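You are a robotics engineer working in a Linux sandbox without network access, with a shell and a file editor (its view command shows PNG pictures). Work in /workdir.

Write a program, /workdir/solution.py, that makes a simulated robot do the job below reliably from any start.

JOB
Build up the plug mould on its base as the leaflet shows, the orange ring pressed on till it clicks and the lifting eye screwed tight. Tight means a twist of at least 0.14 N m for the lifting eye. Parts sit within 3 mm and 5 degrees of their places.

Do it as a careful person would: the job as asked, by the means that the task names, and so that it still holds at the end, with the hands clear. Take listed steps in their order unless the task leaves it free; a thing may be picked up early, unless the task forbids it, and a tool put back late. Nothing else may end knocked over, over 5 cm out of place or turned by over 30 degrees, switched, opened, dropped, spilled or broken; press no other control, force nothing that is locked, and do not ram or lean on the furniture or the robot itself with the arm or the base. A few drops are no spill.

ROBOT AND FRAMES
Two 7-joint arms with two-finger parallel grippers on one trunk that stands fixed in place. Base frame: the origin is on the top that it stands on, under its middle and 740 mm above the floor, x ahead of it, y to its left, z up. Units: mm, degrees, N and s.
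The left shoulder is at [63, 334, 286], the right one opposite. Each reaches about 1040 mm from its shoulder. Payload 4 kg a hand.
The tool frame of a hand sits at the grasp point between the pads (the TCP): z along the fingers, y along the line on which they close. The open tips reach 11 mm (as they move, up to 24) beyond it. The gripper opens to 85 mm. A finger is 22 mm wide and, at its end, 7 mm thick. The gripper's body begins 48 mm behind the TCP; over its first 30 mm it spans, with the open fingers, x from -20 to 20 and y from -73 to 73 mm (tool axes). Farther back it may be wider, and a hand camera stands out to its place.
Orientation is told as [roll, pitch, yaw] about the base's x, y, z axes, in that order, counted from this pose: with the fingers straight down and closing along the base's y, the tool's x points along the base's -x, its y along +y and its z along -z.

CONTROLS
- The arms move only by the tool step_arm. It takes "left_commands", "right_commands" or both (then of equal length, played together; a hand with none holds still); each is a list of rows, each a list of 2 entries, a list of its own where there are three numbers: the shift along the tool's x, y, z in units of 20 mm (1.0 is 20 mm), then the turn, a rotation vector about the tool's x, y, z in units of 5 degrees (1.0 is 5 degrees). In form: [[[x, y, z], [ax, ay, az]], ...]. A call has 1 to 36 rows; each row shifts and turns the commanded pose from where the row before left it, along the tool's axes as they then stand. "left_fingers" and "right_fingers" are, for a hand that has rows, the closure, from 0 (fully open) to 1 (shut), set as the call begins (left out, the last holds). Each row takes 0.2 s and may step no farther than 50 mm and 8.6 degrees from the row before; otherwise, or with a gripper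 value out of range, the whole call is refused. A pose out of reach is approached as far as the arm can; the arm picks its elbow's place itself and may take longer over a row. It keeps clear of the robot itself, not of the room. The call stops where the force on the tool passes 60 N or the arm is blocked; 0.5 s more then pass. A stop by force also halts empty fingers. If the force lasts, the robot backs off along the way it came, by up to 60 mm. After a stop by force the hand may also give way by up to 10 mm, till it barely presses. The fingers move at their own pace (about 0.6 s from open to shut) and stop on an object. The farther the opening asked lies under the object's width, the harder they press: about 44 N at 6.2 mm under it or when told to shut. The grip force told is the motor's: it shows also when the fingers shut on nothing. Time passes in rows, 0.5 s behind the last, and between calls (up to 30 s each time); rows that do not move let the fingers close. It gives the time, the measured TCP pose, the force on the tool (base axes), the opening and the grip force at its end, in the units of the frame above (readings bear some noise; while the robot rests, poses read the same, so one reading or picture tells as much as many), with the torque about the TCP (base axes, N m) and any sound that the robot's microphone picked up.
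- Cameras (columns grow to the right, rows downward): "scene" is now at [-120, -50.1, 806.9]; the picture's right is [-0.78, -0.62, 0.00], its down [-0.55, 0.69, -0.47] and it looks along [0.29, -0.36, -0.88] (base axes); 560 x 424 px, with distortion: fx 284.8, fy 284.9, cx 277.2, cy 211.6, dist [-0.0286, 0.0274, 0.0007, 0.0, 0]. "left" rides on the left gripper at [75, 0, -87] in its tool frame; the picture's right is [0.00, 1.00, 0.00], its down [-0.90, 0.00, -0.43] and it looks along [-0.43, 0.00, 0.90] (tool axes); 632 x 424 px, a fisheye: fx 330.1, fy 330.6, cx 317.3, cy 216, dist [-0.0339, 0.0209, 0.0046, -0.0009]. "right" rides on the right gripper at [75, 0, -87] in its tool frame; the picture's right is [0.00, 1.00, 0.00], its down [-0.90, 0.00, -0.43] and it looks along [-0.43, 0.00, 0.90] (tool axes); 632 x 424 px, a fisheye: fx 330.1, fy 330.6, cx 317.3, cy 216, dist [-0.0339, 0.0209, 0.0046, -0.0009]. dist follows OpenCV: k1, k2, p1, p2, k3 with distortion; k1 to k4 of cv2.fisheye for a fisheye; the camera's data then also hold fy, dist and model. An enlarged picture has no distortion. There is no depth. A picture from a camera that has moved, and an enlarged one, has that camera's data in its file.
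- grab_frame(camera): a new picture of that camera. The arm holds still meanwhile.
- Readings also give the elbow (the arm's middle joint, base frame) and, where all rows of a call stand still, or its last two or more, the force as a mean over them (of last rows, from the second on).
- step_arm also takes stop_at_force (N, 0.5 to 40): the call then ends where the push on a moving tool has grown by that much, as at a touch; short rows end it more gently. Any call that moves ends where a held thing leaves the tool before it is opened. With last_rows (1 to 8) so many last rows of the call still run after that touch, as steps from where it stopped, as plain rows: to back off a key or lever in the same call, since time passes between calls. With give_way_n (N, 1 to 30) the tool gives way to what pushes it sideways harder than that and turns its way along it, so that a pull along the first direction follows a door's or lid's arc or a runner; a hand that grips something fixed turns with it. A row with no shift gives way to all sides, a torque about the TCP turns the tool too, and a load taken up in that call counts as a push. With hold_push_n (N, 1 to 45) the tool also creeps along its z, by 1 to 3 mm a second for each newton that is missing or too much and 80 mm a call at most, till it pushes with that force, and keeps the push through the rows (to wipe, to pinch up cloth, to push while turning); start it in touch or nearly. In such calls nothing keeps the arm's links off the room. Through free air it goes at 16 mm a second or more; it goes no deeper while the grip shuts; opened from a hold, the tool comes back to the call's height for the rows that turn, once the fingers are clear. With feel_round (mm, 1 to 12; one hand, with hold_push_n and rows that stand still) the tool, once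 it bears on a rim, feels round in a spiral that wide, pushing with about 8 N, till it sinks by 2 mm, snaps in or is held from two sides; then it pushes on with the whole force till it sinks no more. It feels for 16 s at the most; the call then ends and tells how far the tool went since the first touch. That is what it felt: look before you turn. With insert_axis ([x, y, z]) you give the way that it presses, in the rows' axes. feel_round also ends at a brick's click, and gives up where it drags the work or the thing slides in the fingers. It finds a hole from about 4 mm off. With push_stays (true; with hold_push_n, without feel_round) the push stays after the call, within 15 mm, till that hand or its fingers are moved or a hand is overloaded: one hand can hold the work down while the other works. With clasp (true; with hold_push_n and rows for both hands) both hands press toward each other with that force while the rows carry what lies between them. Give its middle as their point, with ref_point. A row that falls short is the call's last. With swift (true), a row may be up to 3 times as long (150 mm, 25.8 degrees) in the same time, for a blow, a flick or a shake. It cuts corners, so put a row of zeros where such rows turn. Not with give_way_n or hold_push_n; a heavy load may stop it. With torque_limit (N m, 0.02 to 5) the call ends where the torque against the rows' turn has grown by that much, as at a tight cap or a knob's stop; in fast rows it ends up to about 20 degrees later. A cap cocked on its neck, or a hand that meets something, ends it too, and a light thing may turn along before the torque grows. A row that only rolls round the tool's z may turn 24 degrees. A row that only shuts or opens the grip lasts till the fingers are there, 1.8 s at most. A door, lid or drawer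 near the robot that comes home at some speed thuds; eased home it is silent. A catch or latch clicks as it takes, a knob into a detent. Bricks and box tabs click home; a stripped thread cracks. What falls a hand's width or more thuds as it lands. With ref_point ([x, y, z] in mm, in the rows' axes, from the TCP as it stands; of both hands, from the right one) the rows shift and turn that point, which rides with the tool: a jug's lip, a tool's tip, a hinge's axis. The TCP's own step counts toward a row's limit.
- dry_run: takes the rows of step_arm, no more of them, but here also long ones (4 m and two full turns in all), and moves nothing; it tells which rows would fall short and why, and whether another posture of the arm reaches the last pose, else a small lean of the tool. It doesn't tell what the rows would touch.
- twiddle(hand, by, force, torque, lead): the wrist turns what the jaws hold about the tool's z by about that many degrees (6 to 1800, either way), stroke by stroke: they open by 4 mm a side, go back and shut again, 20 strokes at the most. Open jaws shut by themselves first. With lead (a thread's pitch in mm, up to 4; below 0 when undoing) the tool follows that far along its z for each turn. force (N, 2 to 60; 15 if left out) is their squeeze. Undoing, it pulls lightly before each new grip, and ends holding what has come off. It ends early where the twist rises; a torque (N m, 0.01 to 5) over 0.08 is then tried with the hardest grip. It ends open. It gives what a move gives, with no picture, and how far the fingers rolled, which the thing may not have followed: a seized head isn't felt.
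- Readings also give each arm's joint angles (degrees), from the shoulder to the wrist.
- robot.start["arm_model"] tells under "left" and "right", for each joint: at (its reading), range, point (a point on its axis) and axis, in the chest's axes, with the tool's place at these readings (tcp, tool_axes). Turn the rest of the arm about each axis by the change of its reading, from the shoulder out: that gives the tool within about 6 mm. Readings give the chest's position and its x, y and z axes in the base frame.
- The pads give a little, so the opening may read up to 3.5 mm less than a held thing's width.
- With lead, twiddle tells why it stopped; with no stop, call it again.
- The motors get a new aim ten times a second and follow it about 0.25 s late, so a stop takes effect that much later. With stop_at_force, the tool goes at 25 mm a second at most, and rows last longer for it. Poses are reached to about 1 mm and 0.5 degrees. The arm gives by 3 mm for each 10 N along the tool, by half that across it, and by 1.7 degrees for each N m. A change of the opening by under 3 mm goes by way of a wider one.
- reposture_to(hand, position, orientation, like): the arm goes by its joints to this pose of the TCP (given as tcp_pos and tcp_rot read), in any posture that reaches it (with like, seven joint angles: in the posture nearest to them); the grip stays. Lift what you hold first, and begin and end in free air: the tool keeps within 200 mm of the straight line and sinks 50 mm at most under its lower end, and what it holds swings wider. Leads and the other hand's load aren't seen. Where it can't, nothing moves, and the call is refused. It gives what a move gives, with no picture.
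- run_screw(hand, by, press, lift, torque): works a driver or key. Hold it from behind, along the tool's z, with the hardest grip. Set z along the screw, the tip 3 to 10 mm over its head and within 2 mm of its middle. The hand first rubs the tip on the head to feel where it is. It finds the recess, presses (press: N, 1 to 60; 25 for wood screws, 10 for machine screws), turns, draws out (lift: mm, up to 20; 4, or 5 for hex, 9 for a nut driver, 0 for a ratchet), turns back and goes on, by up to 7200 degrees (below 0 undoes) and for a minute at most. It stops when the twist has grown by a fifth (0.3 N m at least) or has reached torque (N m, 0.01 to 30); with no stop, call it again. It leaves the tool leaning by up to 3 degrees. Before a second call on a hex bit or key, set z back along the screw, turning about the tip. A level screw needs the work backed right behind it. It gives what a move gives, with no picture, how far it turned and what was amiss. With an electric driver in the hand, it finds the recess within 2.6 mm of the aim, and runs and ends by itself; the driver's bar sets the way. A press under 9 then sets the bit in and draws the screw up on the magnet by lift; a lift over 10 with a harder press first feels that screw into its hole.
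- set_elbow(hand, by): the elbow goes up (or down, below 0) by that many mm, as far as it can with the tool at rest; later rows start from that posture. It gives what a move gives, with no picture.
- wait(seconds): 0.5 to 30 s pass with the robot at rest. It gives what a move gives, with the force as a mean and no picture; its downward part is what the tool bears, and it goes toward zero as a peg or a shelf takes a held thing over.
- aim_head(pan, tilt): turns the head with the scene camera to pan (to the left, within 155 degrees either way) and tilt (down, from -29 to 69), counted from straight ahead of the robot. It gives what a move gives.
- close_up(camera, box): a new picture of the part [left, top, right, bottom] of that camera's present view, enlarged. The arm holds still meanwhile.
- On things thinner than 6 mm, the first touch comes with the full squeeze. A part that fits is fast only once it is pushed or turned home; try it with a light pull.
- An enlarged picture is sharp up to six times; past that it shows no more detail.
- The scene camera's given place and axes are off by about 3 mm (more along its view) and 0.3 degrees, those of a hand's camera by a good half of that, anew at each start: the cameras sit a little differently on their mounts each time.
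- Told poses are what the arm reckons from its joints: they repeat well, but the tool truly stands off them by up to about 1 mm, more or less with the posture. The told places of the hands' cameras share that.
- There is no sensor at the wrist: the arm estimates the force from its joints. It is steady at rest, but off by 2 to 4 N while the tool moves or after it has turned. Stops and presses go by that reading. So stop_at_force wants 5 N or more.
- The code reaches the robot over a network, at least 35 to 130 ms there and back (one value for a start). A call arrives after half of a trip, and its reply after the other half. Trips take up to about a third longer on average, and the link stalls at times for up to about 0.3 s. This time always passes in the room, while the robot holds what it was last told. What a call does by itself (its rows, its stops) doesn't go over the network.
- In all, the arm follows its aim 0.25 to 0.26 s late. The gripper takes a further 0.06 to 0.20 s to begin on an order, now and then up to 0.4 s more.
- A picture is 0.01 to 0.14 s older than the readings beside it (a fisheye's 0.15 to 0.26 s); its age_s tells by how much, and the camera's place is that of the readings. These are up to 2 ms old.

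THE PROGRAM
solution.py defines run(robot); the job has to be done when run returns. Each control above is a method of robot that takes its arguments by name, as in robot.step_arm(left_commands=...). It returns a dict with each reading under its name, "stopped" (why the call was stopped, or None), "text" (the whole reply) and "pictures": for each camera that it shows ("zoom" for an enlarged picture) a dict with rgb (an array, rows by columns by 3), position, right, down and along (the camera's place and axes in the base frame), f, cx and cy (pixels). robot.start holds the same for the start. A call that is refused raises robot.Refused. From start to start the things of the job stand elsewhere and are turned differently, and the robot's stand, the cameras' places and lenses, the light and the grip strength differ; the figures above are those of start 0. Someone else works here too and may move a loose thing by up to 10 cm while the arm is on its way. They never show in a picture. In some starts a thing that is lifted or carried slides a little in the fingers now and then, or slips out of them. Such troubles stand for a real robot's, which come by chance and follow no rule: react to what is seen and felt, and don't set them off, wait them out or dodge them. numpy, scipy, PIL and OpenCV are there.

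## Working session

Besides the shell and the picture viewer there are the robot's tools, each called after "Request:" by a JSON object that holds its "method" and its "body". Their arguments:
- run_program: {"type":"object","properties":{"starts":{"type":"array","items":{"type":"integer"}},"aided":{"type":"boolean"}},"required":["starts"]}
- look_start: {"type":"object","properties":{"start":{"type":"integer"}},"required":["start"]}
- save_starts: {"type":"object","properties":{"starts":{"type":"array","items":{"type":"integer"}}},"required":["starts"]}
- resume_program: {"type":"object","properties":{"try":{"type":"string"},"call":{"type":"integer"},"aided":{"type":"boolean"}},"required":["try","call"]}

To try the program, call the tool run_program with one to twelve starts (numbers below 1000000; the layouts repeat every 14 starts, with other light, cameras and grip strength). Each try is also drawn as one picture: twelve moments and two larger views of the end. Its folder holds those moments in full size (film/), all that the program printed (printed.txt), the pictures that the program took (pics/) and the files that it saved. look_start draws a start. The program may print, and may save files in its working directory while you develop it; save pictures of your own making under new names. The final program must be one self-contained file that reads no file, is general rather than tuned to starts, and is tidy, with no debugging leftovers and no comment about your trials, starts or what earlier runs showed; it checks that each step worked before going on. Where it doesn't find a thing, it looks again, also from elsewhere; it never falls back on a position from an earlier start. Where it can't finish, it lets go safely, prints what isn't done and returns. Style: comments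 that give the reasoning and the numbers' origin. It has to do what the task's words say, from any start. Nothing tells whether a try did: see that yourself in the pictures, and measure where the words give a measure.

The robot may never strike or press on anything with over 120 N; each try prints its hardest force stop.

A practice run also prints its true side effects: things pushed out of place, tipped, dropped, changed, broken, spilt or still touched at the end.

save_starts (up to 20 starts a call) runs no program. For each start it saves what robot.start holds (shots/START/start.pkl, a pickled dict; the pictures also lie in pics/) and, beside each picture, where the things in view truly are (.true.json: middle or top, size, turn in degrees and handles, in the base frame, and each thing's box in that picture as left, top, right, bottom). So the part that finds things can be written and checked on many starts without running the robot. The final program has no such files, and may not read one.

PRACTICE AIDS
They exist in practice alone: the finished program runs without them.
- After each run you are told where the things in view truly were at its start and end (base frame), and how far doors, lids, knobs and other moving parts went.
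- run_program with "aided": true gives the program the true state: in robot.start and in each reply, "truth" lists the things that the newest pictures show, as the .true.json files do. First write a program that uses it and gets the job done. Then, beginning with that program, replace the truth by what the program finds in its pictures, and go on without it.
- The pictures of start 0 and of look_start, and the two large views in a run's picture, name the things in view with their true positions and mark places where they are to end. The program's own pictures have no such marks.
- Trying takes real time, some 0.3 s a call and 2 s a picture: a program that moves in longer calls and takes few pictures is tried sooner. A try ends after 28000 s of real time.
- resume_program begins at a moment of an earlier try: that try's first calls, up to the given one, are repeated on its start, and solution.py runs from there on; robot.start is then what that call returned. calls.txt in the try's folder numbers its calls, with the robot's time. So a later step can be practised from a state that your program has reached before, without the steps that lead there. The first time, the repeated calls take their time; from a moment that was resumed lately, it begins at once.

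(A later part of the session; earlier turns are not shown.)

```bash
cd /workdir && cat src/70_find.py
```

```text
# ---------------------------------------------------------------- finding things

LEVELS = (0, 17, 32, 50, 68, 90)  # the tops of the bench, the holder and the mould's layers


class Thing:
    """A loose thing and its pose, which is None while nobody knows where it is."""

    def __init__(self, name):
        self.name, self.kind, self.T = name, KINDS[name], None
        self.shape = self.kind.shape
        self.confirmed = False  # whether a search has just found it there
        self.fallen = False     # whether it has got out of the fingers


def around(shape, T, margin):
    """Points that frame a thing with a margin."""
    corners = shape.corners(T)
    return corners + margin * unit(corners - corners.mean(0))


def flipped(T):
    return T @ flat(0, 0, 0, 180)


def colour_fit(view, kind, shape, T):
    """1 if the picture has the thing's colour there, down to 0 if it has another."""
    if kind.hue:
        return min(view.hue_share(shape, T, kind.hue) / 0.25, 1)
    return np.clip(2 - max(view.hue_share(shape, T, hue) for hue in HUES) / 0.2, 0, 1)


def patches(view, kind):
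    """Upright poses under the patches of a small thing's hue."""
    count, _, stats, middles = cv2.connectedComponentsWithStats(view.hued(kind.hue).astype(np.uint8))
    rays, eye = view.rays(middles), view.camera[:3, 3]
    spots = eye + rays * ((eye[2] - kind.height / 2) / np.maximum(-rays[:, 2], 0.3))[:, None]
    width = np.ptp(kind.shape.corners(np.eye(4))[:, 0])
    return [flat(*spots[n, :2]) for n in range(1, count)
            if 0.3 < np.sqrt(stats[n, cv2.CC_STAT_AREA]) / view.scale(spots[n]) / width < 1.5]


def sightings(view, kind, shape, hiders):
    """Where a picture may show a thing that stands on the bench, the likeliest first."""
    seeds = scan(view, shape, np.eye(4), kind.period, 6)
    if kind.period == 360:  # the outlines alone are the same both ways round
        seeds += [flipped(T) for T in seeds]
    if kind.hue and not kind.period:
        seeds += patches(view, kind)
    found, length = [], np.ptp(shape.corners(np.eye(4))[:, 0])
    for T in seeds:
        corners = envelope(shape, T)[::7]
        if (view.contains(view.project(corners)) & ~view.hidden(corners)).mean() < 0.6:
            continue
        # Long edges match as well a little farther along, so holes and pins have to decide.
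        for T in sweep(view, shape, T, T, (length / 6, 4, 0, 0, 0, 2 * bool(kind.period)), (2,) * 6, hiders, 1):
            T, score = fit(view, shape, T, (10, 10, 1.5, 0.2, 0.2, 10 if kind.period else 0.01),
                           hiders=hiders, widths=(2, 1.2, 0.7))
            found.append((score * colour_fit(view, kind, shape, T), T))
    return sorted(found, key=lambda f: -f[0])


def sightline(view, kind, T):
    """A frame in a part's middle whose z axis points away from the camera."""
    middle = apply(T, kind.middle)
    along = unit(middle - view.camera[:3, 3])
    right = unit(np.cross(view.camera[:3, 1], along))
    return pose(middle, np.column_stack([right, np.cross(along, right), along]))


def prepared(view, kind, spot):
    """A view in which to fit a part near a spot. How a spring's coils look depends on how
    it is turned, so only its silhouette is kept."""
    return view.silhouette(kind.hue, 6 * view.scale(spot)) if kind.rough > 0.5 else view


def support(view, kind, T):
    """How well a picture bears out a fallen part. Any two parallel lines match a rod's
    sides, so the edges of each direction count alike; and as a few edges can match by
    chance, the score sinks with the share of them that is hidden."""
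    shape, eye = kind.shape.lifted(), apply(inverse(T), view.camera[:3, 3])
    _, _, uv, normals, weights = view.edges(shape, T)
    if weights.sum() < 8:
        return 0.0
    points, _, whole = shape.outline(eye)
    share = min(weights.sum() / whole[shape.shows(points, eye)].sum() / 0.6, 1)
    ways = doubled(normals)
    matches = (sample(view.slopes(0.25 * view.scale(T[:3, 3]))[0], uv) * ways).sum(1)
    balanced = weights * (1.001 - ways @ np.average(ways, 0, weights))
    return np.average(matches, 0, balanced) * share * colour_fit(view, kind, shape, T)


def tumbles(view, kind, ground):
    """Where a picture may show a part that has fallen, any way up, onto the bench or onto
    something else; the likeliest first. One picture tells the distance only by the size."""
    shape, found, bare = kind.shape.lifted(), [], copy.copy(view)
    bare.hiders = []  # which makes the sweeps faster
    size = kind.size.max()
    step = max(1.5, size / 50)
    angle = np.degrees(4 * step / size)
    for fall, level in itertools.product([(0, 0, 0), *kind.falls], LEVELS):
        rest = raised(kind.rested(fall), level)
        period = 360 if abs(rest[2, 2]) < 0.99 else kind.period
        seeds = [T for T in scan(view, shape, rest, period, 9)
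                 if ground.over(ground.body, envelope(shape, T)).min() < 8]
        for seed in seeds[:3]:
            for T in sweep(bare, shape, seed, pose(apply(seed, kind.middle)),
                           (11 * step, 11 * step, 0, 0, 0, period / 2), (step, step, 1, 1, 1, angle), (), 2):
                T, _ = fit(view, shape, T, (4, 4, size / 20, 10, 10, 10),
                           sightline(view, kind, T), widths=(step, 1, 0.6, 0.4))
                found.append((support(view, kind, T), T))
    return sorted(found, key=lambda f: -f[0])


def distinct(kind, found, distance, angle=180):
    """Of scored poses, those that are not like a better one."""
    kept = []
    for score, T in found:
        if all(norm(apply(T, kind.middle) - apply(other, kind.middle)) > distance
               or apart(kind.plainest(T), kind.plainest(other))[1] * bool(kind.period) > angle
               or norm(kind.plainest(T)[:3, 2] - kind.plainest(other)[:3, 2]) > np.radians(angle)
               for _, other in kept):
            kept.append((score, T))
    return kept


def crossed(first, second, kind, guesses):
    """Fits a part to two pictures, from poses that the first suggests. Tells the best score
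    and pose. The two cameras' places agree to about 1 mm."""
    shape = kind.shape.lifted()

    def joint(seed, tilt):
        def sights(values):
            T = moved(seed, values[:6], pose(apply(seed, kind.middle)))
            return [(first, shape, T, ()), (second, shape, shifted(T, values[6:]), ())]

        fits = sights(settle(sights, np.zeros(9), (4, 4, 4, tilt, tilt, 15, 0.7, 0.7, 0.7),
                             (1.5, 1, 0.6, 0.4, 0.3)))
        score = np.sqrt(np.prod([max(support(view, kind, T), 0) for view, _, T, _ in fits]))
        # Of two ways up that both fit, the one that accounts for more edges is the likelier,
        # and so is one that lies flat.
        edges = sum(agreement(view, shape, T)[1] for view, _, T, _ in fits)
        return score * edges ** 0.25 * (1.06 if tilt < 1 else 1), score, between(fits[0][2], fits[1][2], 0.5)

    found = []
    for T in guesses:
        for seed in [T, *sweep(second, shape, T, sightline(first, kind, T), (1.5, 1.5, 24, 0, 0, 0), (1.5,) * 6, (), 2)]:
            found.append(joint(seed, 15))
            if abs(seed[2, 2]) > 0.96:
                found.append(joint(kind.squared(seed), 0.01))
    return max(found, key=lambda f: f[0])[1:]


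def measure(view, kind, shape, T, hiders=(), reach=4.0):
    """The exact pose of a resting thing near T, and how well the picture bears it out."""
    view, turning = prepared(view, kind, T[:3, 3]), 4 if kind.period or abs(T[2, 2]) < 0.99 else 0
    T, score = seek(view, shape, T, (reach, reach, 0, 0, 0, turning), (1.3, 1.3, 1, 1, 1, 2),
                    (reach, reach, 1.2, 0.25, 0.25, turning + 0.01), pose(apply(T, kind.middle)), hiders)
    return T, score * colour_fit(view, kind, shape, T)


def levelled(kind, T, like):
    """T at the height and the tilt of another pose: one picture tells these badly."""
    change = T[:3, :3] @ like[:3, :3].T
    yaw = np.degrees(np.arctan2(change[1, 0], change[0, 0]))
    T = kind.turned(T, turn((0, 0, yaw)) @ like[:3, :3])
    return raised(T, like[2, 3] - T[2, 3])


def square(spot, half):
    """Points that frame a piece of the bench."""
    return spot + half * np.array([(1, 0, 0), (0, 1, 0), (-1, 0, 0), (0, -1, 0)])


class Bench:
    """What is known of the bench, and the ways to look at it."""

    def __init__(self, robot):
        readings = dict(robot.start)
        self.arms = [Arm(robot, hand, readings) for hand in ("left", "right")]
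        self.arms[0].other, self.arms[1].other = self.arms[::-1]
        self.calibrated = set()
        self.mould = Thing("base")  # the base with all that has been built on it
        self.mould.shape = Shape().join(self.mould.shape, np.zeros(3))
        self.holder = Thing("holder")
        self.parts = [Thing(name) for name, _ in LEAFLET]  # those that are still loose
        self.racked = {}  # part: its place in the holder
        for name, place in RACK:
            part = next(p for p in self.parts if p.name == name and p not in self.racked)
            self.racked[part] = pose(place)

    def solids(self, *without):
        return [(thing.shape, thing.T) for thing in (self.mould, self.holder, *self.parts)
                if thing.T is not None and thing not in without]

    def ground(self, *without):
        room = [] if self.mould.T is None else [(surroundings(), self.mould.T)]
        foot = Shape().post(0, 0, 0, 30, 55)  # of the robot's trunk
        return Ground([(foot, np.eye(4)), *room, *self.solids(*without)])

    # ---- getting about

    def choose_rest(self, arm, bearings):
        """The arm is to wait high up, turned out by the first of the bearings that is free."""
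        ground, outward = self.ground(), np.sign(arm.linkage.shoulder[1])
        for bearing in bearings:
            tool = flat(*arm.linkage.shoulder[:2], 0, outward * bearing) @ flat(430, 0, 330, 180)
            joints, elbow, wrist, _ = arm.linkage.solve(tool[None] @ pose(rot=DOWN), 0)
            if ground.over(ground.limbs, np.array([tool[:3, 3], wrist[0], elbow[0]])).min() > 150:
                arm.rest = joints[0]
                return

    def park(self, arm):
        if np.abs(arm.joints - arm.rest).max() > 15:
            arm.rise()
            arm.swing(arm.linkage.forward(arm.rest)[0][0], arm.rest)

    def travel(self, arm, tool, joints):
        """Brings the empty hand to a pose aloft, with the other arm out of the way."""
        self.park(arm.other)
        arm.rise()
        log_swing(self, arm, joints)  # DEBUG
        arm.swing(tool, joints)
        arm.grip(OPEN)
        if arm.hand not in self.calibrated and arm.calibrate():
            self.calibrated.add(arm.hand)

    def visit(self, spot, distance, arms=None, unlike=()):
        """Aims a hand's camera at a spot and tells which arm that is, if one can."""
        for arm, tool, joints in vantages(arms or self.arms, self.ground(), np.array(spot), distance, unlike)[:4]:
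            try:
                self.travel(arm, tool, joints)
                return arm
            except Trouble as trouble:
                print(f"Looking from elsewhere: {trouble}")
        return None

    # ---- looking for things

    def outline_of(self, thing):
        """The holder is known best by the parts that stand in it."""
        if thing is not self.holder:
            return thing.shape
        shape = Shape().join(thing.shape, np.zeros(3))
        for part, place in self.racked.items():
            shape.join(part.shape, place[:3, 3])
        return shape

    def settle_on(self, thing, T):
        thing.T = T
        if thing is self.holder:
            for part, place in self.racked.items():
                part.T = T @ place

    def spot(self, arm, view, thing):
        """Looks for a thing in a wide picture and checks what it finds in an enlarged one."""
        shape, kind = self.outline_of(thing), thing.kind
        others = self.solids(thing, *(self.racked if thing is self.holder else ()))
        taken = Ground(others)
        seen = [(score, T) for score, T in sightings(view, kind, shape, others)
                if score > 0.25 and taken.over(taken.fingers, T[:3, 3]) > -5]
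        for first, T in seen[:3]:
            close = arm.look(around(shape, T, 15))
            fits = [measure(close, kind, shape, guess, others)
                    for guess in ([T, flipped(T)] if kind.period == 360 else [T])]
            if thing is self.holder:  # its outline is nearly the same both ways round
                fits = [(T, score * (1 + sum(close.hue_share(part.shape, T @ place, part.kind.hue)
                                             for part, place in self.racked.items() if part.kind.hue)))
                        for T, score in fits]
            T, score = max(fits, key=lambda f: f[1])
            note("spot", thing.name, T, first, [f[1] for f in fits])  # DEBUG
            show("spot " + thing.name, close, [(shape, T)])  # DEBUG
            if score > 0.5:
                self.settle_on(thing, flat(*T[:2, 3], 0, yaw_of(T)))
                return True
        return False

    def missing(self):
        things = [self.mould, self.holder, *(p for p in self.parts if p not in self.racked)]
        return sorted((t for t in things if t.T is None),
                      key=lambda t: -np.ptp(t.shape.corners(np.eye(4))[:, 0]))

    def search(self, spots, distance, wanted=None, arms=None):
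        """Looks at spot after spot till the wanted things, or all, have been found."""
        for spot in spots:
            if not set(self.missing()) & set(wanted or self.missing()):
                break
            arm = self.visit(spot, distance, arms)
            if arm:
                view = arm.look()
                show("search", view, [])  # DEBUG
                for thing in self.missing():
                    self.spot(arm, view, thing)

    def hunt(self, part, near):
        """Looks for a part, any way up: round a spot first, and then all over the bench."""
        part.T, kind = None, part.kind
        self.racked.pop(part, None)
        ground, known, half = self.ground(), self.solids(), kind.size.max() / 2
        grid = apply(self.mould.T, [(x, y, 0) for x in range(-300, 301, 150) for y in (-130, 20, 170)])
        near = np.array(near) * (1, 1, 0)

        def look(arm, spot, reach):
            return prepared(arm.look(square(spot, reach)).without(known), kind, spot)

        for spot in [near, *sorted(grid, key=lambda spot: norm(spot - near))]:
            arm = self.visit(spot, 300)
            if not arm:
                continue
            area, leads = look(arm, spot, 115 + half), []
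            show("area " + part.name, area, [])  # DEBUG
            for score, T in distinct(kind, tumbles(area, kind, ground), 10 + half)[:3]:
                if score > 0.25:
                    first = look(arm, apply(T, kind.middle), 25 + half)
                    guesses = distinct(kind, tumbles(first, kind, ground), 3, 20)[:6]
                    note("lead", part.name, T, score, [s for s, _ in guesses])  # DEBUG
                    show("first " + part.name, first, [(part.shape, T) for _, T in guesses[:1]])  # DEBUG
                    if guesses and guesses[0][0] > 0.33:
                        leads.append((guesses[0][0], first, [T for _, T in guesses]))
                        if guesses[0][0] > 0.7:
                            break
            for _, first, guesses in sorted(leads, key=lambda lead: -lead[0]):
                middle = apply(guesses[0], kind.middle)
                arm = self.visit(middle, 260, unlike=[first.camera])
                if arm:
                    second = look(arm, middle, 25 + half)
                    score, T = crossed(first, second, kind, guesses)
                    note("crossed", part.name, T, score, true_off(part, T))  # DEBUG
                    show("second " + part.name, second, [(part.shape, T)])  # DEBUG
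                    if score > 0.5:
                        T = kind.plainest(T)
                        part.T, part.confirmed = raised(T, max(-part.shape.corners(T)[:, 2].min(), 0)), True
                        return

    def survey(self):
        """Finds the base near where the head is looking, and all else round the base."""
        head = self.arms[0].readings["pictures"]["scene"]
        eye, along = np.array(head["position"]), np.array(head["along"])
        gaze = eye - along * eye[2] / along[2]
        near, far = sorted(self.arms, key=lambda arm: norm(arm.linkage.shoulder - gaze))
        self.choose_rest(far, [0])
        middle = (gaze + near.tool[:3, 3]) * (0.5, 0.5, 0)
        self.search(middle + [(0, 0, 0), (150, 0, 0), (80, 180, 0), (80, -180, 0), (280, 0, 0)],
                    420, [self.mould], [near])
        if self.mould.T is None:
            raise Trouble("the base was not found")
        self.choose_rest(near, [60, 45, 30, 15, 0])
        self.search(self.overview(), 380)

    def overview(self):
        """Spots from which the bench between the yellow tapes can be seen."""
        return apply(self.mould.T, [(190, 30, 0), (-190, 20, 0), (0, -60, 0), (170, 150, 0), (-170, 150, 0),
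                                    (250, -120, 0), (-220, -120, 0), (320, 50, 0), (0, 150, 0)])
```

```bash
cd /workdir && cat src/75_load.py src/90_debug.py
```

```text
# ---------------------------------------------------------------- a part in the fingers

def doubted(change, usual, doubt):
    """The part of a measured change that is put down to an error of the size doubt. Changes
    are of the usual size as a rule, but one that is far beyond both is believed."""
    spread = usual ** 2 + max(change ** 2 - 4 * (usual ** 2 + doubt ** 2), 0)
    return change * doubt ** 2 / (spread + doubt ** 2)


def withdrawn(tool, height):
    """The tool higher up, by a way that runs along the pads."""
    way = (0, 0, 1) - tool[2, 1] * tool[:3, 1]
    return shifted(tool, height * way / way[2])


def hover(tool, width, top):
    """The tool raised so that the fingertips are 22 mm over a height."""
    lowest = apply(tool, hand_points(round(width))[0])[:, 2].min()
    return withdrawn(tool, max(top + 22 - lowest, 0))


class Load:
    """A part that an arm holds. hold is its pose in the tool frame."""

    def __init__(self, arm, part, width, hold):
        self.arm, self.part, self.width, self.hold = arm, part, width, hold
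        self.source = self.T[:3, 3]  # where it was last seen in the fingers
        self.failures = 0            # how often it could not be set down

    @property
    def T(self):
        return self.arm.tool @ self.hold

    @property
    def lost(self):
        return self.arm.gap < self.width - 4.5  # the pads give by up to 3.5 mm

    def tool_for(self, T):
        return T @ inverse(self.hold)

    def seen(self, hiders=()):
        """The part's pose as the camera shows it, or as it was if the picture is not clear;
        and the camera's place. Between flat pads it can only slide along them and swing
        about the closing line."""
        if self.lost:
            raise Trouble(f"the {self.part.name} has slipped out of the fingers")
        arm, was, kind, shape = self.arm, self.T, self.part.kind, self.part.shape.lifted()
        self.source = was[:3, 3]
        pads = arm.tool @ pose((0, 0, tip(self.width) - 6))
        # Right beside the pads, their edges would be taken for the part's.
        hiders = [*hiders, (finger_shape(arm.gap - 2.5), arm.tool)]

        def merit(T):
            """A small slide is likelier than a large one."""
            return -0.03 * min(norm(shape.corners(T) - shape.corners(was)).max(), 5)

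        for slide, swing, step in ((4, 9, 1), (14, 24, 1.6)):
            view = prepared(arm.look(around(shape, was, 4 + slide)), kind, was[:3, 3])
            T, score = seek(view, shape, was, (slide, 0, slide, 0, swing, 0),
                            (step, 1, step, 1, 1.5 * step, 1),
                            (slide / 2, 0.25, slide / 2, 0.25, swing / 2, 0.25), pads, hiders, 5, merit)
            show("held " + self.part.name, view, [(shape, T)], was)  # DEBUG
            note("held", self.part.name, (inverse(self.arm.tool) @ T - self.hold)[:3, 3], turn_of(inverse(self.arm.tool) @ T @ inverse(self.hold))[1], score, self.arm.gap, true_off(self.part, was))  # DEBUG
            if score > 0.55:
                return T, view.camera[:3, 3]
        return was, view.camera[:3, 3]

    def measure(self):
        """Finds how the part sits in the fingers now. One picture tells the distance and the
        tilt of a small part only by its size, so these count only as far as they stand out
        from the doubt about that size."""
        T, eye = self.seen()
        tool, kind = self.arm.tool, self.part.kind
        middle = apply(T, kind.middle)
        sight = middle - eye
        depth = (middle - apply(self.T, kind.middle)) @ unit(sight)
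        tilt = turn_of(inverse(tool) @ T @ inverse(self.hold))[1]
        T = moved(T, (0, 0, 0, 0, -doubted(tilt, 1.0, np.degrees(2 * kind.rough / kind.size.max())), 0),
                  pose(middle, tool[:3, :3]))
        T = shifted(T, -unit(sight) * doubted(depth, 0.7, norm(sight) * kind.rough / kind.size[:2].max()))
        self.hold = inverse(tool) @ T

    def slid(self, hiders):
        """How far the part has slid in the fingers, across the camera's line of sight."""
        T, eye = self.seen(hiders)
        middle = apply(T, self.part.kind.middle)
        return norm(np.cross(middle - apply(self.T, self.part.kind.middle), unit(middle - eye)))

    def overhang(self):
        """How much lower on the part the fingertips have come than its lowest grasp has them."""
        tips = apply(inverse(self.hold), hand_points(round(self.width))[0])[:, 2].min()
        return max(min(min(feet) for _, _, feet in self.part.kind.grips) - 1.5 - tips, 0)

    def carry(self, end, ground):
        """To a tool pose: on a low path with the part upright, or else high and by the joints."""
        arm = self.arm
        arm.move(raised(arm.tool, 25), stride=8)
        path = carry_path(arm, arm.tool, end, self.part.shape, self.hold, ground)
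        if path is not None and arm.reaches(*path[::2], end):
            arm.move(raised(arm.tool, max(path[0, 2, 3] - arm.tool[2, 3], 0)), *path[1:], end)
            return
        note("carry by joints", path is None)  # DEBUG
        arm.rise()
        aloft = arm.aloft(end)
        cost, joints = arm.strain(np.array([aloft, end]), ground)
        arm.swing(aloft, joints[cost.sum(1).argmin(), 0])
        arm.move(raised(end, 30), end)

    def outlook(self, host, place, ground):
        """A pose near the part's place from which the camera sees the host past the part."""
        arm, shape = self.arm, self.part.shape
        over = raised(self.tool_for(host.T @ place), self.part.kind.entry + 20)
        points = np.vstack([envelope(shape, self.hold), *hand_points(round(self.width))])
        best = (-np.inf, over)
        for along, across in itertools.product((0, -35, 35), (0, -35, 35, -70, 70)):
            aside = along * unit(over[:3, 0] * (1, 1, 0)) + across * over[:3, 1]
            way = np.array([shifted(over, share * aside) for share in np.linspace(0, 1, 6)])
            tool = raised(way[-1], max(0, 20 - ground.above(ground.body, way[1:], points).min()))
            _, edges, _, _, weights = arm.view(arm.lens, tool, [(shape, self.hold)]).edges(host.shape, host.T)
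            upper = edges[:, 2] > place[2, 3] - 15  # the edges that belong to the part's seat
            merit = (3 * np.log(min(weights[upper].sum(), 260) + 1) - norm(aside) / 70
                     - arm.strain(tool[None], ground, load_balls(shape, self.hold))[0].min())
            if merit > best[0]:
                best = merit, tool
        return best[1]

    def lower(self, goal, beyond=1.5):
        """Lowers the part toward goal till it touches; tells how far it stays above that. A
        push of some 20 N makes parts slide in the fingers, and the reading is off by up to 4."""
        arm, tool, left = self.arm, self.tool_for(goal), np.inf
        for _ in range(6):
            touched = arm.feel(raised(tool, -beyond), force=11, stride=2)
            before, left = left, arm.tool[2, 3] - tool[2, 3]
            note("down", bool(touched), arm.tool[:3, 3] - tool[:3, 3], turn_of(arm.tool @ inverse(tool)), arm.read("contact_force"))  # DEBUG
            if not touched or left < 1.5 or left > before - 1.5:
                break
            # After a stop the hand has given way to the side, so it goes on from there.
            tool = shifted(tool, (arm.tool[:3, 3] - tool[:3, 3]) * (1, 1, 0))
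        return left

    def feel_round(self):
        """Lets the robot search for the guide on whose rim the part has come down."""
        self.arm.play([STILL] * 3, feel_round=4, hold_push_n=9, insert_axis=(-self.arm.tool[2, :3]).tolist())

    def release(self):
        """Opens and rises straight up, past the part."""
        arm, top = self.arm, self.part.shape.corners(self.T)[:, 2].max()
        arm.grip(self.width + RELEASE)
        arm.move(hover(arm.tool, self.width, top), stride=12)
        arm.grip(OPEN)


# ---------------------------------------------------------------- development only
import pickle, time, os
RESUME = None
COUNT = {"calls": 0, "pics": 0, "t0": time.time()}


def text_of(v):
    if isinstance(v, np.ndarray) and v.shape == (4, 4):
        return "<%.1f %.1f %.1f yaw %.1f tilt %.1f>" % (*v[:3, 3], yaw_of(v), tilt_of(v))
    if isinstance(v, np.ndarray) and not v.ndim:
        v = float(v)
    if isinstance(v, (np.ndarray, list, tuple)):
        return "[" + " ".join(text_of(x) for x in v) + "]"
    if isinstance(v, (float, np.floating)):
        return "%.2f" % v
    return str(v)


def note(*values):
    line = "#%d " % COUNT["calls"] + " ".join(text_of(v) for v in values)
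    with open("log.txt", "a") as f:
        f.write(line + "\n")


def log_call(arm, control, arguments, reply):
    COUNT["calls"] += 1
    COUNT["truth"] = reply.get("truth")
    extra = [l for l in reply.get("text", "").split("\n")
             if not l.startswith(("left_", "right_", "left joints", "right joints", "chest", "head", "t:")) and l.strip()]
    if control in ("close_up", "grab_frame") or "every row is in reach" in reply.get("text", ""):
        extra = []
    if extra or reply.get("stopped"):
        note("  !", control, arm.hand, (" | ".join(extra) or reply.get("stopped")).replace("the force on the tool changed by as much as was asked; the commanded pose now lies on the row's line, as far along as the tool got", "TOUCH"))
    with open("moves.txt", "a") as f:
        f.write("#%d %.0fs t=%s %s %s %s\n" % (COUNT["calls"], time.time() - COUNT["t0"], arm.readings["t"], control, arm.hand, text_of(
            [arm.read(k) for k in ("tcp_pos", "tcp_rot", "contact_force", "joint angles")] + [arm.gap])))


def true_off(part, T):
    things = COUNT.get("truth") or []
    things = things.get("things", []) if isinstance(things, dict) else things
    middle = apply(T, (0, 0, part.kind.height / 2))
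    near = sorted((t for t in things if t["name"] == part.name), key=lambda t: norm(np.array(t["centre"]) - middle))
    return "TRUE %s tilt %s (%.0f)" % (text_of(np.array(near[0]["centre"]) - middle), near[0].get("tilt"), tilt_of(T)) if near else ""


def log_swing(bench, arm, joints):
    ground = bench.ground()
    tools, elbow, wrist = arm.linkage.forward(np.linspace(arm.joints, joints, 15))
    room = min(min(r.min() for r in ground.room(tools, OPEN)), ground.over(ground.limbs, wrist).min() - 50)
    if room < 60:
        note("swing room", float(room))


def log_plan(job, plan):
    take, put = plan.part.T @ plan.spin @ plan.grasp, (plan.host.T if plan.host else np.eye(4)) @ plan.place @ plan.grasp
    note("PLAN", plan.part.name, "to", plan.host.name if plan.host else "bench", plan.place, plan.arm.hand, "cost", float(plan.cost), "width", plan.width,
         "tilt %.0f" % np.degrees(np.arcsin(plan.grasp[2, 0])), "z %.1f" % plan.grasp[2, 3],
         "yaw %.0f>%.0f" % (yaw_of(take @ pose(rot=DOWN)), yaw_of(put @ pose(rot=DOWN))))


def show(name, view, items, *more):
    COUNT["pics"] += 1
    image = view.rgb.astype(np.uint8).copy()
    for shape, T in items:
        for u, v in view.edges(shape, T)[2]:
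            cv2.circle(image, (int(u * 16), int(v * 16)), 12, (255, 0, 255), -1, cv2.LINE_AA, 4)
    cv2.putText(image, "%d %s" % (COUNT["calls"], name), (5, 22), 0, 0.8, (255, 255, 0), 2)
    cv2.imwrite("v%04d_%s.jpg" % (COUNT["calls"], name.replace(" ", "_")), image[:, :, ::-1])
    with open("views.pkl", "ab") as f:
        state = dict(view.__dict__, rgb=cv2.imencode(".png", view.rgb.astype(np.uint8))[1], _slopes={}, blank=None, truth=COUNT.get("truth"), hiders=[(s.__dict__, T) for s, T in view.hiders])
        pickle.dump((COUNT["calls"], name, state, [T for _, T in items] + list(more)), f)


def checkpoint(job):
    def plain(thing):
        return thing.name, thing.T, job.racked.get(thing)
    state = dict(calls=COUNT["calls"], done=14 - len(job.parts), mould=job.mould.T, holder=job.holder.T, calibrated=job.calibrated,
                 parts=[plain(p) for p in job.parts], arms=[(a.mount, a.rest, a.lens) for a in job.arms],
                 readings={k: v for k, v in job.arms[0].readings.items() if k != "pictures"})
    pickle.dump(state, open("state%02d.pkl" % state["done"], "wb"))
    note("CHECKPOINT", state["done"], "t", job.arms[0].readings["t"], "real %.0f" % (time.time() - COUNT["t0"]))


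def restore(robot, state):
    class Start:
        start = dict(state["readings"], pictures={"left": state["arms"][0][2], "right": state["arms"][1][2]})
    job = Job(Start)
    for arm, (mount, rest, _) in zip(job.arms, state["arms"]):
        arm.robot, arm.mount, arm.rest = robot, mount, rest
    job.mould.T, job.holder.T, job.calibrated = state["mould"], state["holder"], state["calibrated"]
    job.parts, job.racked = [], {}
    for name, T, place in state["parts"]:
        job.parts.append(Thing(name))
        job.parts[-1].T = T
        if place is not None:
            job.racked[job.parts[-1]] = place if np.ndim(place) == 2 else pose(place)
    for name, seat in LEAFLET[:state["done"]]:
        job.mould.shape.join(KINDS[name].shape, np.array(seat, float))
    COUNT["calls"] = state["calls"]
    job.arms[0].readings.update({k: v for k, v in robot.start.items() if k != "pictures"})
    return job


def resumed(robot):
    if RESUME:
        import base64, zlib
        return restore(robot, pickle.loads(zlib.decompress(base64.b64decode(RESUME))))
```

```bash
cd /workdir && cat src/80_job.py
```

```text
# ---------------------------------------------------------------- the job

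PITCH = 1.25   # of the eye's M8 thread
THREAD = 7.5   # how far over its place the eye stands when its thread takes
TIGHT = 0.14   # N m, as the task asks
NIP = 6        # degrees; the pads give, so each degree against the seat makes about 0.11 N m


class Job(Bench):
    """Takes the parts one by one and puts them on the mould."""

    def __init__(self, robot):
        super().__init__(robot)
        self.load = None
        self.shunned = []  # plans that have not worked out

    # ---- choosing a way

    def stations(self, part, fall=None):
        """Free places where a part can wait for another grasp, upright or after a fall, the
        nearest first: the host, and the part's poses there for twelve turns."""
        ground, turns = self.ground(part), spins(30)
        if fall is None and not part.kind.stands:
            height = dict(RACK)[part.name][2]
            return [(self.holder, flat(x, y, height) @ turns) for x, y in SOCKETS
                    if ground.over(ground.body, apply(self.holder.T, (x, y, 20))) > 0]
        rest = np.eye(4) if fall is None else part.kind.rested(fall)
        points, found = envelope(part.shape, rest, 12) * (1, 1, 0), []
        for x, y in itertools.product(range(-300, 331, 45), range(-135, 200, 45)):
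            spots = flat(x, y) @ turns
            inland = np.array([apply(spot, points)[:, 1].min() > FRONT + 20 for spot in spots])
            free = inland & (ground.above(ground.body, self.mould.T @ spots, points) > -1)
            if free.any():
                found.append((None, self.mould.T @ spots[free] @ rest))
        middle = (part.T[:2, 3] + self.mould.T[:2, 3]) / 2
        return sorted(found, key=lambda station: norm(station[1][0, :2, 3] - middle))

    def rescue_options(self, part, fall):
        """The best grasps with which a fallen part can be both taken and set down another way up."""
        kind, near, bare = part.kind, self.ground(), Ground([])
        if fall is not None:
            rest = kind.rested(fall)
        else:
            rest = flat(0, 0, 0 if kind.stands else dict(RACK)[part.name][2] - self.holder.kind.height)
        options, poses = list(rescues(kind)), part.T @ spins(kind.period)
        costs = np.array([cost + hand_cost(bare, (rest @ grasp)[None], width, width + APPROACH)[0]
                          for grasp, width, cost in options])
        for n in np.flatnonzero(np.isfinite(costs)):
            grasp, width, _ = options[n]
            costs[n] += hand_cost(near, poses @ grasp, width, width + APPROACH).min()
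        return [options[n] for n in np.argsort(costs)[:60] if np.isfinite(costs[n])]

    def plan(self, part, seat):
        """The best way to bring a part to its seat, or else to a station on the way. One that
        lies upside down cannot be righted with one grasp, so it is first put on its side."""
        plan = self.route(part, seat, []) if tilt_of(part.T) < 20 else None
        for fall in (None, part.kind.falls[0]):
            if not plan or not np.isfinite(plan.cost):
                plan = self.route(part, seat, self.rescue_options(part, fall), fall)
        return plan

    def route(self, part, seat, extra, fall=None):
        """The best plan with the usual grasps; the extra ones serve only to reach a station."""
        kind, ground = part.kind, self.ground(part)
        usual, own = list(grasps(kind)), spins(kind.period)
        options = usual + extra
        take = hold_costs(self.arms, options, part.T @ own, APPROACH, ground, self.ground())
        for old in self.shunned:
            if old.part is part:
                take[self.arms.index(old.arm), [apart(old.grasp, o[0])[1] < 10 for o in options]] += 1.5
        places = pose(seat) @ (spins(0) if kind.threaded else own)
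        put = hold_costs(self.arms, usual, self.mould.T @ places, SWEEP if kind.threaded else RELEASE, ground)
        put = np.concatenate([put, np.full((2, len(extra), len(places)), np.inf)], 1)
        if kind.threaded:  # it goes in at any turn, and needs room for half a turn clockwise
            put = np.max([np.roll(put, n, 2) for n in range(len(places) // 2 + 1)], 0)
        grasping = np.array([cost for _, _, cost in options])
        first, last = take.min(2) + grasping, put.min(2) + grasping

        def best(costs, host, places):
            a, g, p = np.unravel_index((first[..., None] + costs).argmin(), costs.shape)
            return Plan(first[a, g] + costs[a, g, p], part, self.arms[a], options[g][1],
                        options[g][0], own[take[a, g].argmin()], host, places[p])

        plan = best(put, self.mould, places)
        useful = np.isfinite(first).any(0) | np.isfinite(last).any(0)
        if plan.cost > 3.5 and np.isfinite(first).any() and np.isfinite(last).any():
            for count, (host, places) in enumerate(self.stations(part, fall)[:40]):
                via = np.full((*first.shape, len(places)), np.inf)
                via[:, useful] = hold_costs(self.arms, list(itertools.compress(options, useful)),
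                                            host.T @ places if host else places, APPROACH, ground)
                onward = (via + last[..., None]).min((0, 1)) if fall is None else np.full(len(places), 5.0)
                onward = np.array([min(cost for cost, other in zip(onward, places)
                                       if kind.alike(place, other)) for place in places])
                plan = min(plan, best(via + onward + 1, host, places), key=lambda p: p.cost)
                if plan.cost < 2 + count / 4 + 3 * bool(extra) + 5 * (fall is not None):
                    break
        return plan

    # ---- taking and putting

    def pick(self, plan):
        """Grips a part; tells whether it was where it was thought to be."""
        arm, part = plan.arm, plan.part
        take = part.T @ plan.spin @ plan.grasp
        high = hover(take, plan.width, part.shape.corners(part.T)[:, 2].max())
        aloft = arm.aloft(high)
        cost, joints = arm.strain(np.array([aloft, high, take]), self.ground(part))
        self.travel(arm, aloft, joints[cost.sum(1).argmin(), 0])
        if not arm.reaches(high, take):
            raise Trouble(f"the {part.name} is out of reach that way")
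        arm.move(high)

        view = arm.look(around(part.shape, part.T, 14))
        T, score = measure(view, part.kind, part.shape, part.T, self.solids(part), 5)
        note("seen", part.name, T, "moved", T[:3, 3] - part.T[:3, 3], score, true_off(part, T))  # DEBUG
        show("seen " + part.name, view, [(part.shape, T)])  # DEBUG
        # A plate that has been pushed along its length still matches by half.
        confirmed, part.confirmed = part.confirmed, False
        if score < (0.35 if confirmed else 0.65):
            self.find_again(part)
            return False
        part.T = levelled(part.kind, T, part.T)
        take = raised(part.T, np.clip(T[2, 3] - part.T[2, 3], -1.5, 1.5)) @ plan.spin @ plan.grasp
        arm.move(withdrawn(take, high[2, 3] - take[2, 3] - 12), gap=plan.width + APPROACH)
        if arm.feel(take, force=12):
            raise Trouble(f"the fingers touched something beside the {part.name}")
        arm.grip(0)
        note("grip", arm.gap, arm.read("contact_force"), apart(arm.tool, take))  # DEBUG
        if not plan.width - 4.5 < arm.gap < plan.width + 1.5:
            raise Trouble(f"the fingers did not close on the {part.name}")
        # The pads centre the part between them; along them it stays as it lay.
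        slip = (inverse(arm.tool) @ take)[:3, 3] * (1, 0, 1)
        self.load = Load(arm, part, plan.width, pose(slip) @ inverse(plan.grasp))
        self.racked.pop(part, None)
        return True

    def sight(self, arm, host, place, part, T):
        """The pose of the host as this arm's camera and readings have it near a place, seen
        past a part at T; and the picture."""
        seat, hiders = place[:3, 3], [(part.shape, T)]
        _, points, _, _, _ = arm.view(arm.lens).edges(host.shape, host.T, hiders)
        frame = apply(host.T, np.vstack([square(seat, 20), points[norm(points - seat) < 100]]))
        view = arm.look(frame if self.load else np.vstack([frame, around(part.shape, T, 10)]))
        found, score = seek(view, host.shape, host.T, (4, 4, 2, 0, 0, 0), (1.3, 1.3, 2, 1, 1, 1),
                            (2, 2, 1, 0.25, 0.25, 0.5), host.T @ pose(seat), hiders)
        note(host.name, apply(found, seat) - apply(host.T, seat), turn_of(inverse(host.T) @ found), score)  # DEBUG
        show(host.name, view, [(host.shape, found)])  # DEBUG
        return found if score > 0.35 else host.T, view

    def insert(self, host, place):
        """Brings the load home onto a place; tells its pose there."""
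        load, arm, kind = self.load, self.load.arm, self.load.part.kind
        ground, on_mould = self.ground(load.part), host is self.mould
        outlook = load.outlook(host, place, ground)
        load.carry(outlook, ground)
        for _ in range(3):
            load.measure()
            goal = self.sight(arm, host, place, load.part, load.T)[0] @ place
            over = raised(load.tool_for(goal), (kind.entry if on_mould else 14) + 4)
            arm.move(raised(over, max(arm.tool[2, 3] - over[2, 3], 0)), over, stride=20)
            # A part that has slid deep into the fingers falls the last bit along its guides.
            short = on_mould * (THREAD if kind.threaded else min(load.overhang(), kind.entry / 2))
            left = load.lower(raised(goal, short), 5 if kind.threaded else 1.5)
            if left > 3:
                load.feel_round()
                left = load.lower(raised(goal, short))
            slid = load.slid([(host.shape, goal @ inverse(place))])
            note("home", left, short, slid)  # DEBUG
            # Well onto its guides, a part finds the rest of its way when it is let go.
            if left + slid < (3 if kind.threaded else max(3, 0.4 * kind.entry)):
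                return goal
            arm.move(raised(arm.tool, outlook[2, 3] - arm.tool[2, 3]), outlook, stride=8)
        raise Trouble(f"the {load.part.name} does not go home")

    def set_down(self, host, place):
        """Leaves the load at a station."""
        load, part = self.load, self.load.part
        if host:
            self.insert(host, place)
            self.racked[part] = place
        else:
            load.carry(raised(load.tool_for(place), 25), self.ground(part))
            load.measure()
            load.arm.move(raised(load.tool_for(place), 8))
            load.lower(place)
        part.T, self.load = host.T @ place if host else place, None
        load.release()

    def check(self, arm, part, place):
        """Looks whether a part is on its place; if that is not clear, again from another side."""
        goal = self.mould.T @ place
        for again in (True, False):
            mould, view = self.sight(arm, self.mould, place, part, goal)
            T, score = fit(prepared(view, part.kind, goal[:3, 3]), part.shape, mould @ place,
                           (0.5, 0.5, 1, 0.5, 0.5, 0.5), hiders=[(self.mould.shape, mould)])
            note("placed", part.name, T[:3, 3] - (mould @ place)[:3, 3], score, true_off(part, goal))  # DEBUG
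            show("placed " + part.name, view, [(part.shape, T)])  # DEBUG
            if score > 0.45:
                return True
            if again:
                arm = self.visit(goal[:3, 3], 200, unlike=[view.camera]) or arm
        return False

    # ---- the ring and the eye

    def clicked(self):
        return any("snap" in arm.sounds for arm in self.arms)

    def click(self, goal):
        """Pushes the held ring on till it is heard to snap."""
        load = self.load
        for beyond in (4, 8):
            if not self.clicked():
                load.arm.feel(raised(load.tool_for(goal), -beyond), force=4 * beyond, stride=1)
        if not self.clicked():
            raise Trouble("the ring has not clicked")

    @staticmethod
    def wring(arm, axis, by, stride, gap, **limit):
        """Turns the gripped eye clockwise about axis and lets go. Tells whether the turn was
        stopped, and the twist at its end. The torque reading drifts by 0.35 N m over half a
        turn, so the twist is taken from how the reading falls as the fingers open."""
        start = inverse(axis) @ arm.tool
        way = [axis @ flat(0, 0, -PITCH * angle / 360, -angle) @ start
               for angle in np.linspace(0, by, int(by / stride) + 2)[1:]]
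        stopped = arm.play(arm.rows(way, 30, 8.5) + [STILL], **limit)
        twist = arm.read("torque")[2]
        arm.grip(gap)
        return bool(stopped), twist - arm.read("torque")[2]

    def screw(self, plan, goal):
        """Screws the eye in by half turns; after each it looks the same to the fingers. Near
        the seat, a short nip with a fresh grip tells whether it is tight: then the twist is
        felt, and the eye is seen to stay behind the fingers."""
        arm, part, gap = plan.arm, plan.part, plan.width + SWEEP
        high, nip = (self.load.T - goal)[2, 3], False
        part.T, self.load = self.load.T, None  # from here on the eye must not be lifted

        def turned(T):
            return 90 + wrap(-yaw_of(inverse(goal) @ T) - 90)

        for _ in range(32):
            by = 180 - turned(arm.tool @ inverse(plan.grasp))
            if nip or high < 2 and by < 2 * NIP:
                stopped, twist = self.wring(arm, goal, NIP, 1.5, gap)
            else:
                stopped, twist = self.wring(arm, goal, by, 8 if high > 2 else 5.3, gap, torque_limit=0.45)
            hand = turned(arm.tool @ inverse(plan.grasp))
            guess = raised(goal, high - (not nip) * PITCH / 2) @ flat(0, 0, 0, -hand)
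            view = arm.look(around(part.shape, guess, 15))
            T, score = seek(view, part.shape, guess, (2, 2, 2, 0, 0, 18), (1, 1, 1, 1, 1, 3),
                            (0.7, 0.7, 2, 0.3, 0.3, 10))
            note("eye", nip, stopped, hand, "twist", twist, "lag", hand - turned(T), T[:3, 3] - goal[:3, 3], score, true_off(part, goal))  # DEBUG
            show("eye", view, [(part.shape, T)])  # DEBUG
            if score < 0.5:
                raise Trouble("the eye is not seen in its hole")
            part.T, high, lag = T, T[2, 3] - goal[2, 3], hand - turned(T)
            if nip and twist > 2 * TIGHT and lag > 2:
                if high > 2.5:
                    raise Trouble("the eye has jammed in its thread")
                arm.move(hover(arm.tool, gap, goal[2, 3] + part.kind.height), stride=12)
                return
            nip = stopped or lag > 1.5 or high < 1.5 and not nip
            back = (turned(T) + 8) % 180 - 8
            arm.move(*(raised(goal, high) @ flat(0, 0, 0, -angle) @ plan.grasp
                       for angle in np.linspace(hand, back, int(abs(hand - back) / 15) + 2)[1:]), turning=8)
            arm.grip(0)
        raise Trouble("the eye does not get tight")

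    # ---- one step of the leaflet

    def seated(self, part, seat, most=2.5):
        """Whether a part stands on its seat already, no more than most above it."""
        T = inverse(self.mould.T @ pose(seat)) @ part.T
        return (norm(T[:2, 3]) < 2.5 and T[2, 3] < most and tilt_of(T) < 4
                and (part.kind.threaded or not part.kind.period or abs(wrap(yaw_of(T), part.kind.period)) < 3))

    def attempt(self, name, seat):
        """One go at a step; tells the part once it is on."""
        twins = [part for part in self.parts if part.name == name]
        for part in twins:
            if part.T is None:
                self.hunt(part, self.mould.T[:3, 3])
        twins = [part for part in twins if part.T is not None]
        if not twins:
            raise Trouble(f"the {name} was not found")
        for part in twins:
            if self.seated(part, seat) and not part.kind.threaded and (name != "locating ring" or self.clicked()):
                return part
        # What has fallen comes first, for it may be in the way.
        plan = min((self.plan(part, seat) for part in twins), key=lambda plan: plan.cost - 20 * plan.part.fallen)
        log_plan(self, plan)  # DEBUG
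        part, arm, goal = plan.part, plan.arm, self.mould.T @ plan.place
        if not np.isfinite(plan.cost):
            self.find_again(part)
            raise Trouble(f"no way was found to fetch the {name}")
        threaded_in = part.kind.threaded and plan.host is self.mould and self.seated(part, seat, THREAD + 1.5)
        if threaded_in:  # the fingers come down within the half turn that was planned
            plan = plan._replace(spin=min(spins(180), key=lambda s: (8 - yaw_of(inverse(goal) @ part.T @ s)) % 360))
        self.shunned.append(plan)
        if not self.pick(plan):
            self.shunned.pop()
            return None
        load = self.load
        if plan.host is not self.mould:
            self.set_down(plan.host, plan.place)
            self.shunned.clear()
            return None
        if threaded_in:
            goal[:2, 3] = part.T[:2, 3]
        else:
            goal = self.insert(self.mould, plan.place)
        if part.kind.threaded:
            self.screw(plan, goal)
            return part
        if name == "locating ring":
            self.click(goal)
        part.T, self.load = goal, None
        load.release()
        if not self.check(arm, part, plan.place):
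            part.fallen = True
            self.hunt(part, goal[:3, 3])
            raise Trouble(f"the {name} was not seen on its place")
        return part

    def find_again(self, part):
        """Searches for a part that is not where it was. One that stood in the holder has most
        likely been moved with it."""
        was, holder = part.T, self.holder
        if part in self.racked:
            before, holder.T = holder.T, None
            self.search([before[:3, 3], *self.overview()], 340, [holder])
            if holder.T is None:
                self.settle_on(holder, before)
            if norm(part.T[:3, 3] - was[:3, 3]) > 4:
                return
        self.hunt(part, was[:3, 3])

    def put_aside(self):
        """Sets the load down wherever its grasp allows: upright if possible, and else lying."""
        load, part = self.load, self.load.part
        ground, skip = self.ground(part), load.failures
        load.failures += 1
        for fall in (None, *part.kind.falls):
            for most in (4, np.inf):
                for host, places in self.stations(part, fall):
                    costs = hold_costs([load.arm], [(inverse(load.hold), load.width, 0)],
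                                       host.T @ places if host else places, RELEASE, ground)[0, 0]
                    if costs.min() < most:
                        if not skip:
                            return self.set_down(host, places[costs.argmin()])
                        skip -= 1
        raise Trouble(f"there is no room to set the {part.name} down")

    def recover(self):
        """Frees the hands after a trouble."""
        load = self.load
        if load and load.lost:
            self.load, load.part.fallen = None, True
            load.arm.grip(OPEN)
            # The loss is told some rows late, so the part is sought a little way back.
            back = load.source - load.T[:3, 3]
            self.hunt(load.part, load.T[:3, 3] + unit(back) * min(norm(back) / 2, 80))
        elif load:
            self.put_aside()
        for arm in self.arms:
            if arm.tool[2, 3] < ALOFT - 5:
                arm.grip(min(arm.gap + RELEASE, OPEN))
                arm.rise()

    def fit_on(self, name, seat):
        """Goes on with a step till it is done, and enters the part in the mould's shape."""
        for arm in self.arms:
            arm.sounds = ""
        for _ in range(12):
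            try:
                self.recover()
                part = self.attempt(name, np.array(seat, float))
            except Trouble as trouble:
                print(f"Trying again: {trouble}")
                note("TROUBLE", trouble)  # DEBUG
                continue
            if part:
                self.parts.remove(part)
                self.mould.shape.join(part.shape, np.array(seat, float))
                self.shunned.clear()
                return
        raise Trouble(f"the {name} could not be put on")

    def finish(self):
        """Leaves the hands empty and high over the bench."""
        for _ in range(3):
            try:
                if self.load and self.load.lost:
                    self.load = None
                self.recover()
                return
            except Trouble as trouble:
                print(f"While clearing the hands: {trouble}")


def run(robot):
    job = Job(robot)
    try:
        job.survey()
        for name, seat in LEAFLET:
            checkpoint(job)  # DEBUG
            job.fit_on(name, seat)
        print("The mould is built up, the ring has clicked and the eye is tight.")
    except Trouble as trouble:
        print(f"Stopped, as {trouble}. Not put on: {', '.join(part.name for part in job.parts)}.")
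    job.finish()
```

```bash
cd /workdir && cat dev/t_rescue.py dev/drops.py dev/ed.py build.py; cat dev/t_plan.py; pkill -f t_cross; ls /tmp/cases | head -5
```

```text
__name__='x'
exec(open('/workdir/dev/t_plan.py').read()); exec(open('/workdir/dev/drops.py').read())
for i in map(int,sys.argv[1:]):
    c,kind,hid,mid=case(i); job=world(c['s']); job.racked={}; job.parts=[]
    for n,T in c['known']:
        if n=='base': job.mould.T=T
        elif n=='holder': job.holder.T=T
        elif tilt_of(T)<1: job.parts.append(Thing(n)); job.parts[-1].T=T
    part=Thing(c['name']); T=kind.plainest(pickle.load(open('/tmp/cases/R%02d.f'%i,'rb'))[0][2]); part.T=raised(T,max(-kind.shape.corners(T)[:,2].min(),0)); job.parts.append(part)
    # build the mould up to this step where that does not collide with the fallen part
    k=[n for n,_ in LEAFLET].index(c['name']); seat=np.array(LEAFLET[k][1],float)
    if (np.abs(apply(inverse(job.mould.T),mid)[:2])>(130,60)).any():
        for n,p in LEAFLET[:k]: job.mould.shape.join(KINDS[n].shape,np.array(p,float))
    out=[]; t0=time.time()
    for leg in range(4):
        p=job.plan(part,seat); take=part.T@p.spin@p.grasp; put=(p.host.T if p.host else np.eye(4))@p.place@p.grasp
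        lean=lambda t:np.degrees(np.arctan2(t[2,0],-t[2,2]))
        out.append('%s %.1f w%d lean %.0f>%.0f to %s t%.0f'%(p.arm.hand[0],p.cost,p.width,lean(take),lean(put),p.host.name if p.host else 'bench',tilt_of(p.place)))
        if p.host is job.mould or not np.isfinite(p.cost): break
        part.T=p.host.T@p.place if p.host else p.place
    print(i,c['name'],'t%d z%d'%(c['true']['tilt'],mid[2]),' | '.join(out),'%.0fs'%(time.time()-t0),flush=True)
exec(open('/workdir/dev/lib.py').read())
def build_cases():
    i=0
    for s in (0,3,4,6,8,9,10,13):
        run=sorted(glob.glob('/workdir/runs/027_start%d'%s))[-1]; c=None
        with open(run+'/views.pkl','rb') as f:
            while True:
                try: n,name,st,Ts=pickle.load(f)
                except EOFError: break
                k,_,nm=name.partition(' ')
                if k=='wide': c=dict(s=s,n=n,name=nm,wide=st,T0=Ts[0],known=Ts[1])
                elif k in('area','second'): c[k]=st
                elif k=='first': c[k]=st; c['true']=Ts[0]
                if k=='second': pickle.dump(c,open('/tmp/cases/%02d.pkl'%i,'wb')); i+=1
def thaw(st):
    v=View.__new__(View); v.__dict__.update(st); v.rgb=cv2.imdecode(st['rgb'],1).astype(np.float32); hs=[]; v._slopes={}; v.sharp=False
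    for d,T in st['hiders']:
        sh=Shape(); sh.__dict__.update(d); hs.append((sh,T))
    v.hiders=hs; v.blank=np.zeros(v.rgb.shape[:2],np.float32); v.tool=hs[0][1] if hs else None
    return v
def case(i):
    c=pickle.load(open('/tmp/cases/%02d.pkl'%i,'rb'))
    for k in('wide','area','first','second'): c[k]=thaw(c[k])
    return c,KINDS[c['name']],[(KINDS[n].shape,T) for n,T in c['known']],np.array(c['true']['centre'])
if not glob.glob('/tmp/cases/*.pkl'): build_cases()
N=len(glob.glob('/tmp/cases/*.pkl'))
def sub(f,a,b,n=1):
    s=open('/workdir/src/'+f).read(); assert s.count(a)>=1,(f,a); assert n==0 or s.count(a)==n,(f,a,s.count(a)); open('/workdir/src/'+f,'w').write(s.replace(a,b))
def cut(f,a,b,new):
    "replace from the start of a up to the start of b"
    s=open('/workdir/src/'+f).read(); assert s.count(a)==1,(f,a,s.count(a)); i=s.index(a); j=s.index(b,i+1) if b else len(s); open('/workdir/src/'+f,'w').write(s[:i]+new+s[j:])
"""build.py [final | STATE.pkl] [extra.py]: writes solution.py"""
import sys,glob,pickle,base64,zlib,numpy as np
args=sys.argv[1:]; final='final' in args
parts=[open(f).read().strip('\n') for f in sorted(glob.glob('/workdir/src/[0-9]*.py')) if not(final and '90_' in f)]
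parts+=[open(a).read() for a in args if a.endswith('.py')]
s='\n\n\n'.join(parts)+'\n'
if final: s=''.join(l for l in s.splitlines(True) if '# DEBUG' not in l)
for a in args:
    if a.endswith('.pkl'):
        st=pickle.load(open(a,'rb'))
        for m,r,lens in st['arms']: lens['rgb']=np.zeros_like(lens['rgb'])
        s=s.replace('job = Job(robot)','job = resumed(robot)').replace('        job.survey()\n','').replace('for name, seat in LEAFLET:','for name, seat in LEAFLET[14 - len(job.parts):]:').replace('RESUME = None','RESUME = %r'%base64.b64encode(zlib.compress(pickle.dumps(st))).decode()); print('resume at call',st['calls'])
open('/workdir/solution.py','w').write(s); compile(s,'solution.py','exec'); print(len(s.splitlines()),'lines')
"""offline: plans for all 14 layouts from the truth"""
import sys,json,glob,time
exec(open('/workdir/solution.py').read())
BASE={0:(222,-401,90),1:(222,-401,90),2:(222,-401,90),3:(272,-351,90),4:(222,-401,90),5:(272,-351,90),6:(512,-339,135.7),7:(222,-401,90),8:(222,-301,90),9:(512,-339,135.7),10:(272,-251,90),11:(222,-401,90),12:(222,-401,90),13:(222,-301,90)}
def world(s):
    class R: start=pickle.load(open(f'/workdir/shots/{s}/start.pkl','rb'))
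    job=Job(R); job.done=0; tr={}
    for f in glob.glob(f'/workdir/shots/{s}/pics/*.true.json'):
        for t in json.load(open(f))['things']: tr[(t['name'],*t['centre'][:2])]=t
    job.mould.T=flat(BASE[s][0],BASE[s][1],0,BASE[s][2]); tr=list(tr.values())
    b=next(t for t in tr if t['name']=='sprue bush'); job.settle_on(job.holder,flat(*b['centre'][:2],0,b['yaw'])@flat(-60,30))
    for p in job.parts:
        if p.T is None:
            t=next((t for t in tr if t['name']==p.name),None)
            if t: tr.remove(t); p.T=flat(*t['centre'][:2],0,t['yaw'])
    job.choose_rest(job.arms[0],[0]); job.choose_rest(job.arms[1],[60,45,30,15,0])
    return job
if __name__=='__main__':
  for s in map(int,sys.argv[1:]):
    job=world(s); out=[]; t0=time.time()
    for name,seat in LEAFLET:
        seat=np.array(seat,float)
        for leg in range(3):
            opts=[job.plan(p,seat) for p in job.parts if p.name==name and p.T is not None]
            if not opts: part=next(p for p in job.parts if p.name==name); out.append(name.upper()+'?'); break
            p=min(opts,key=lambda o:o.cost); part=p.part
            out.append('%s:%s%+.0f/%.1f'%(name.split()[-1 if 'plate' not in name else 0][:4],p.arm.hand[0],np.degrees(np.arcsin(p.grasp[2,0])),p.cost)+('w%d'%p.width if 'eye' in name else ''))
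            if p.host is job.mould or not np.isfinite(p.cost): break
            part.T=p.host.T@p.place if p.host else p.place; out[-1]+='>>'+text_of(part.T)
            job.racked.pop(part,None)
            if p.host: job.racked[part]=p.place
        job.parts.remove(part); job.racked.pop(part,None); job.mould.shape.join(part.shape,seat)
    print(s,' '.join(out),'%.0fs'%(time.time()-t0),flush=True)
00.pkl
01.pkl
02.pkl
03.pkl
04.pkl
```

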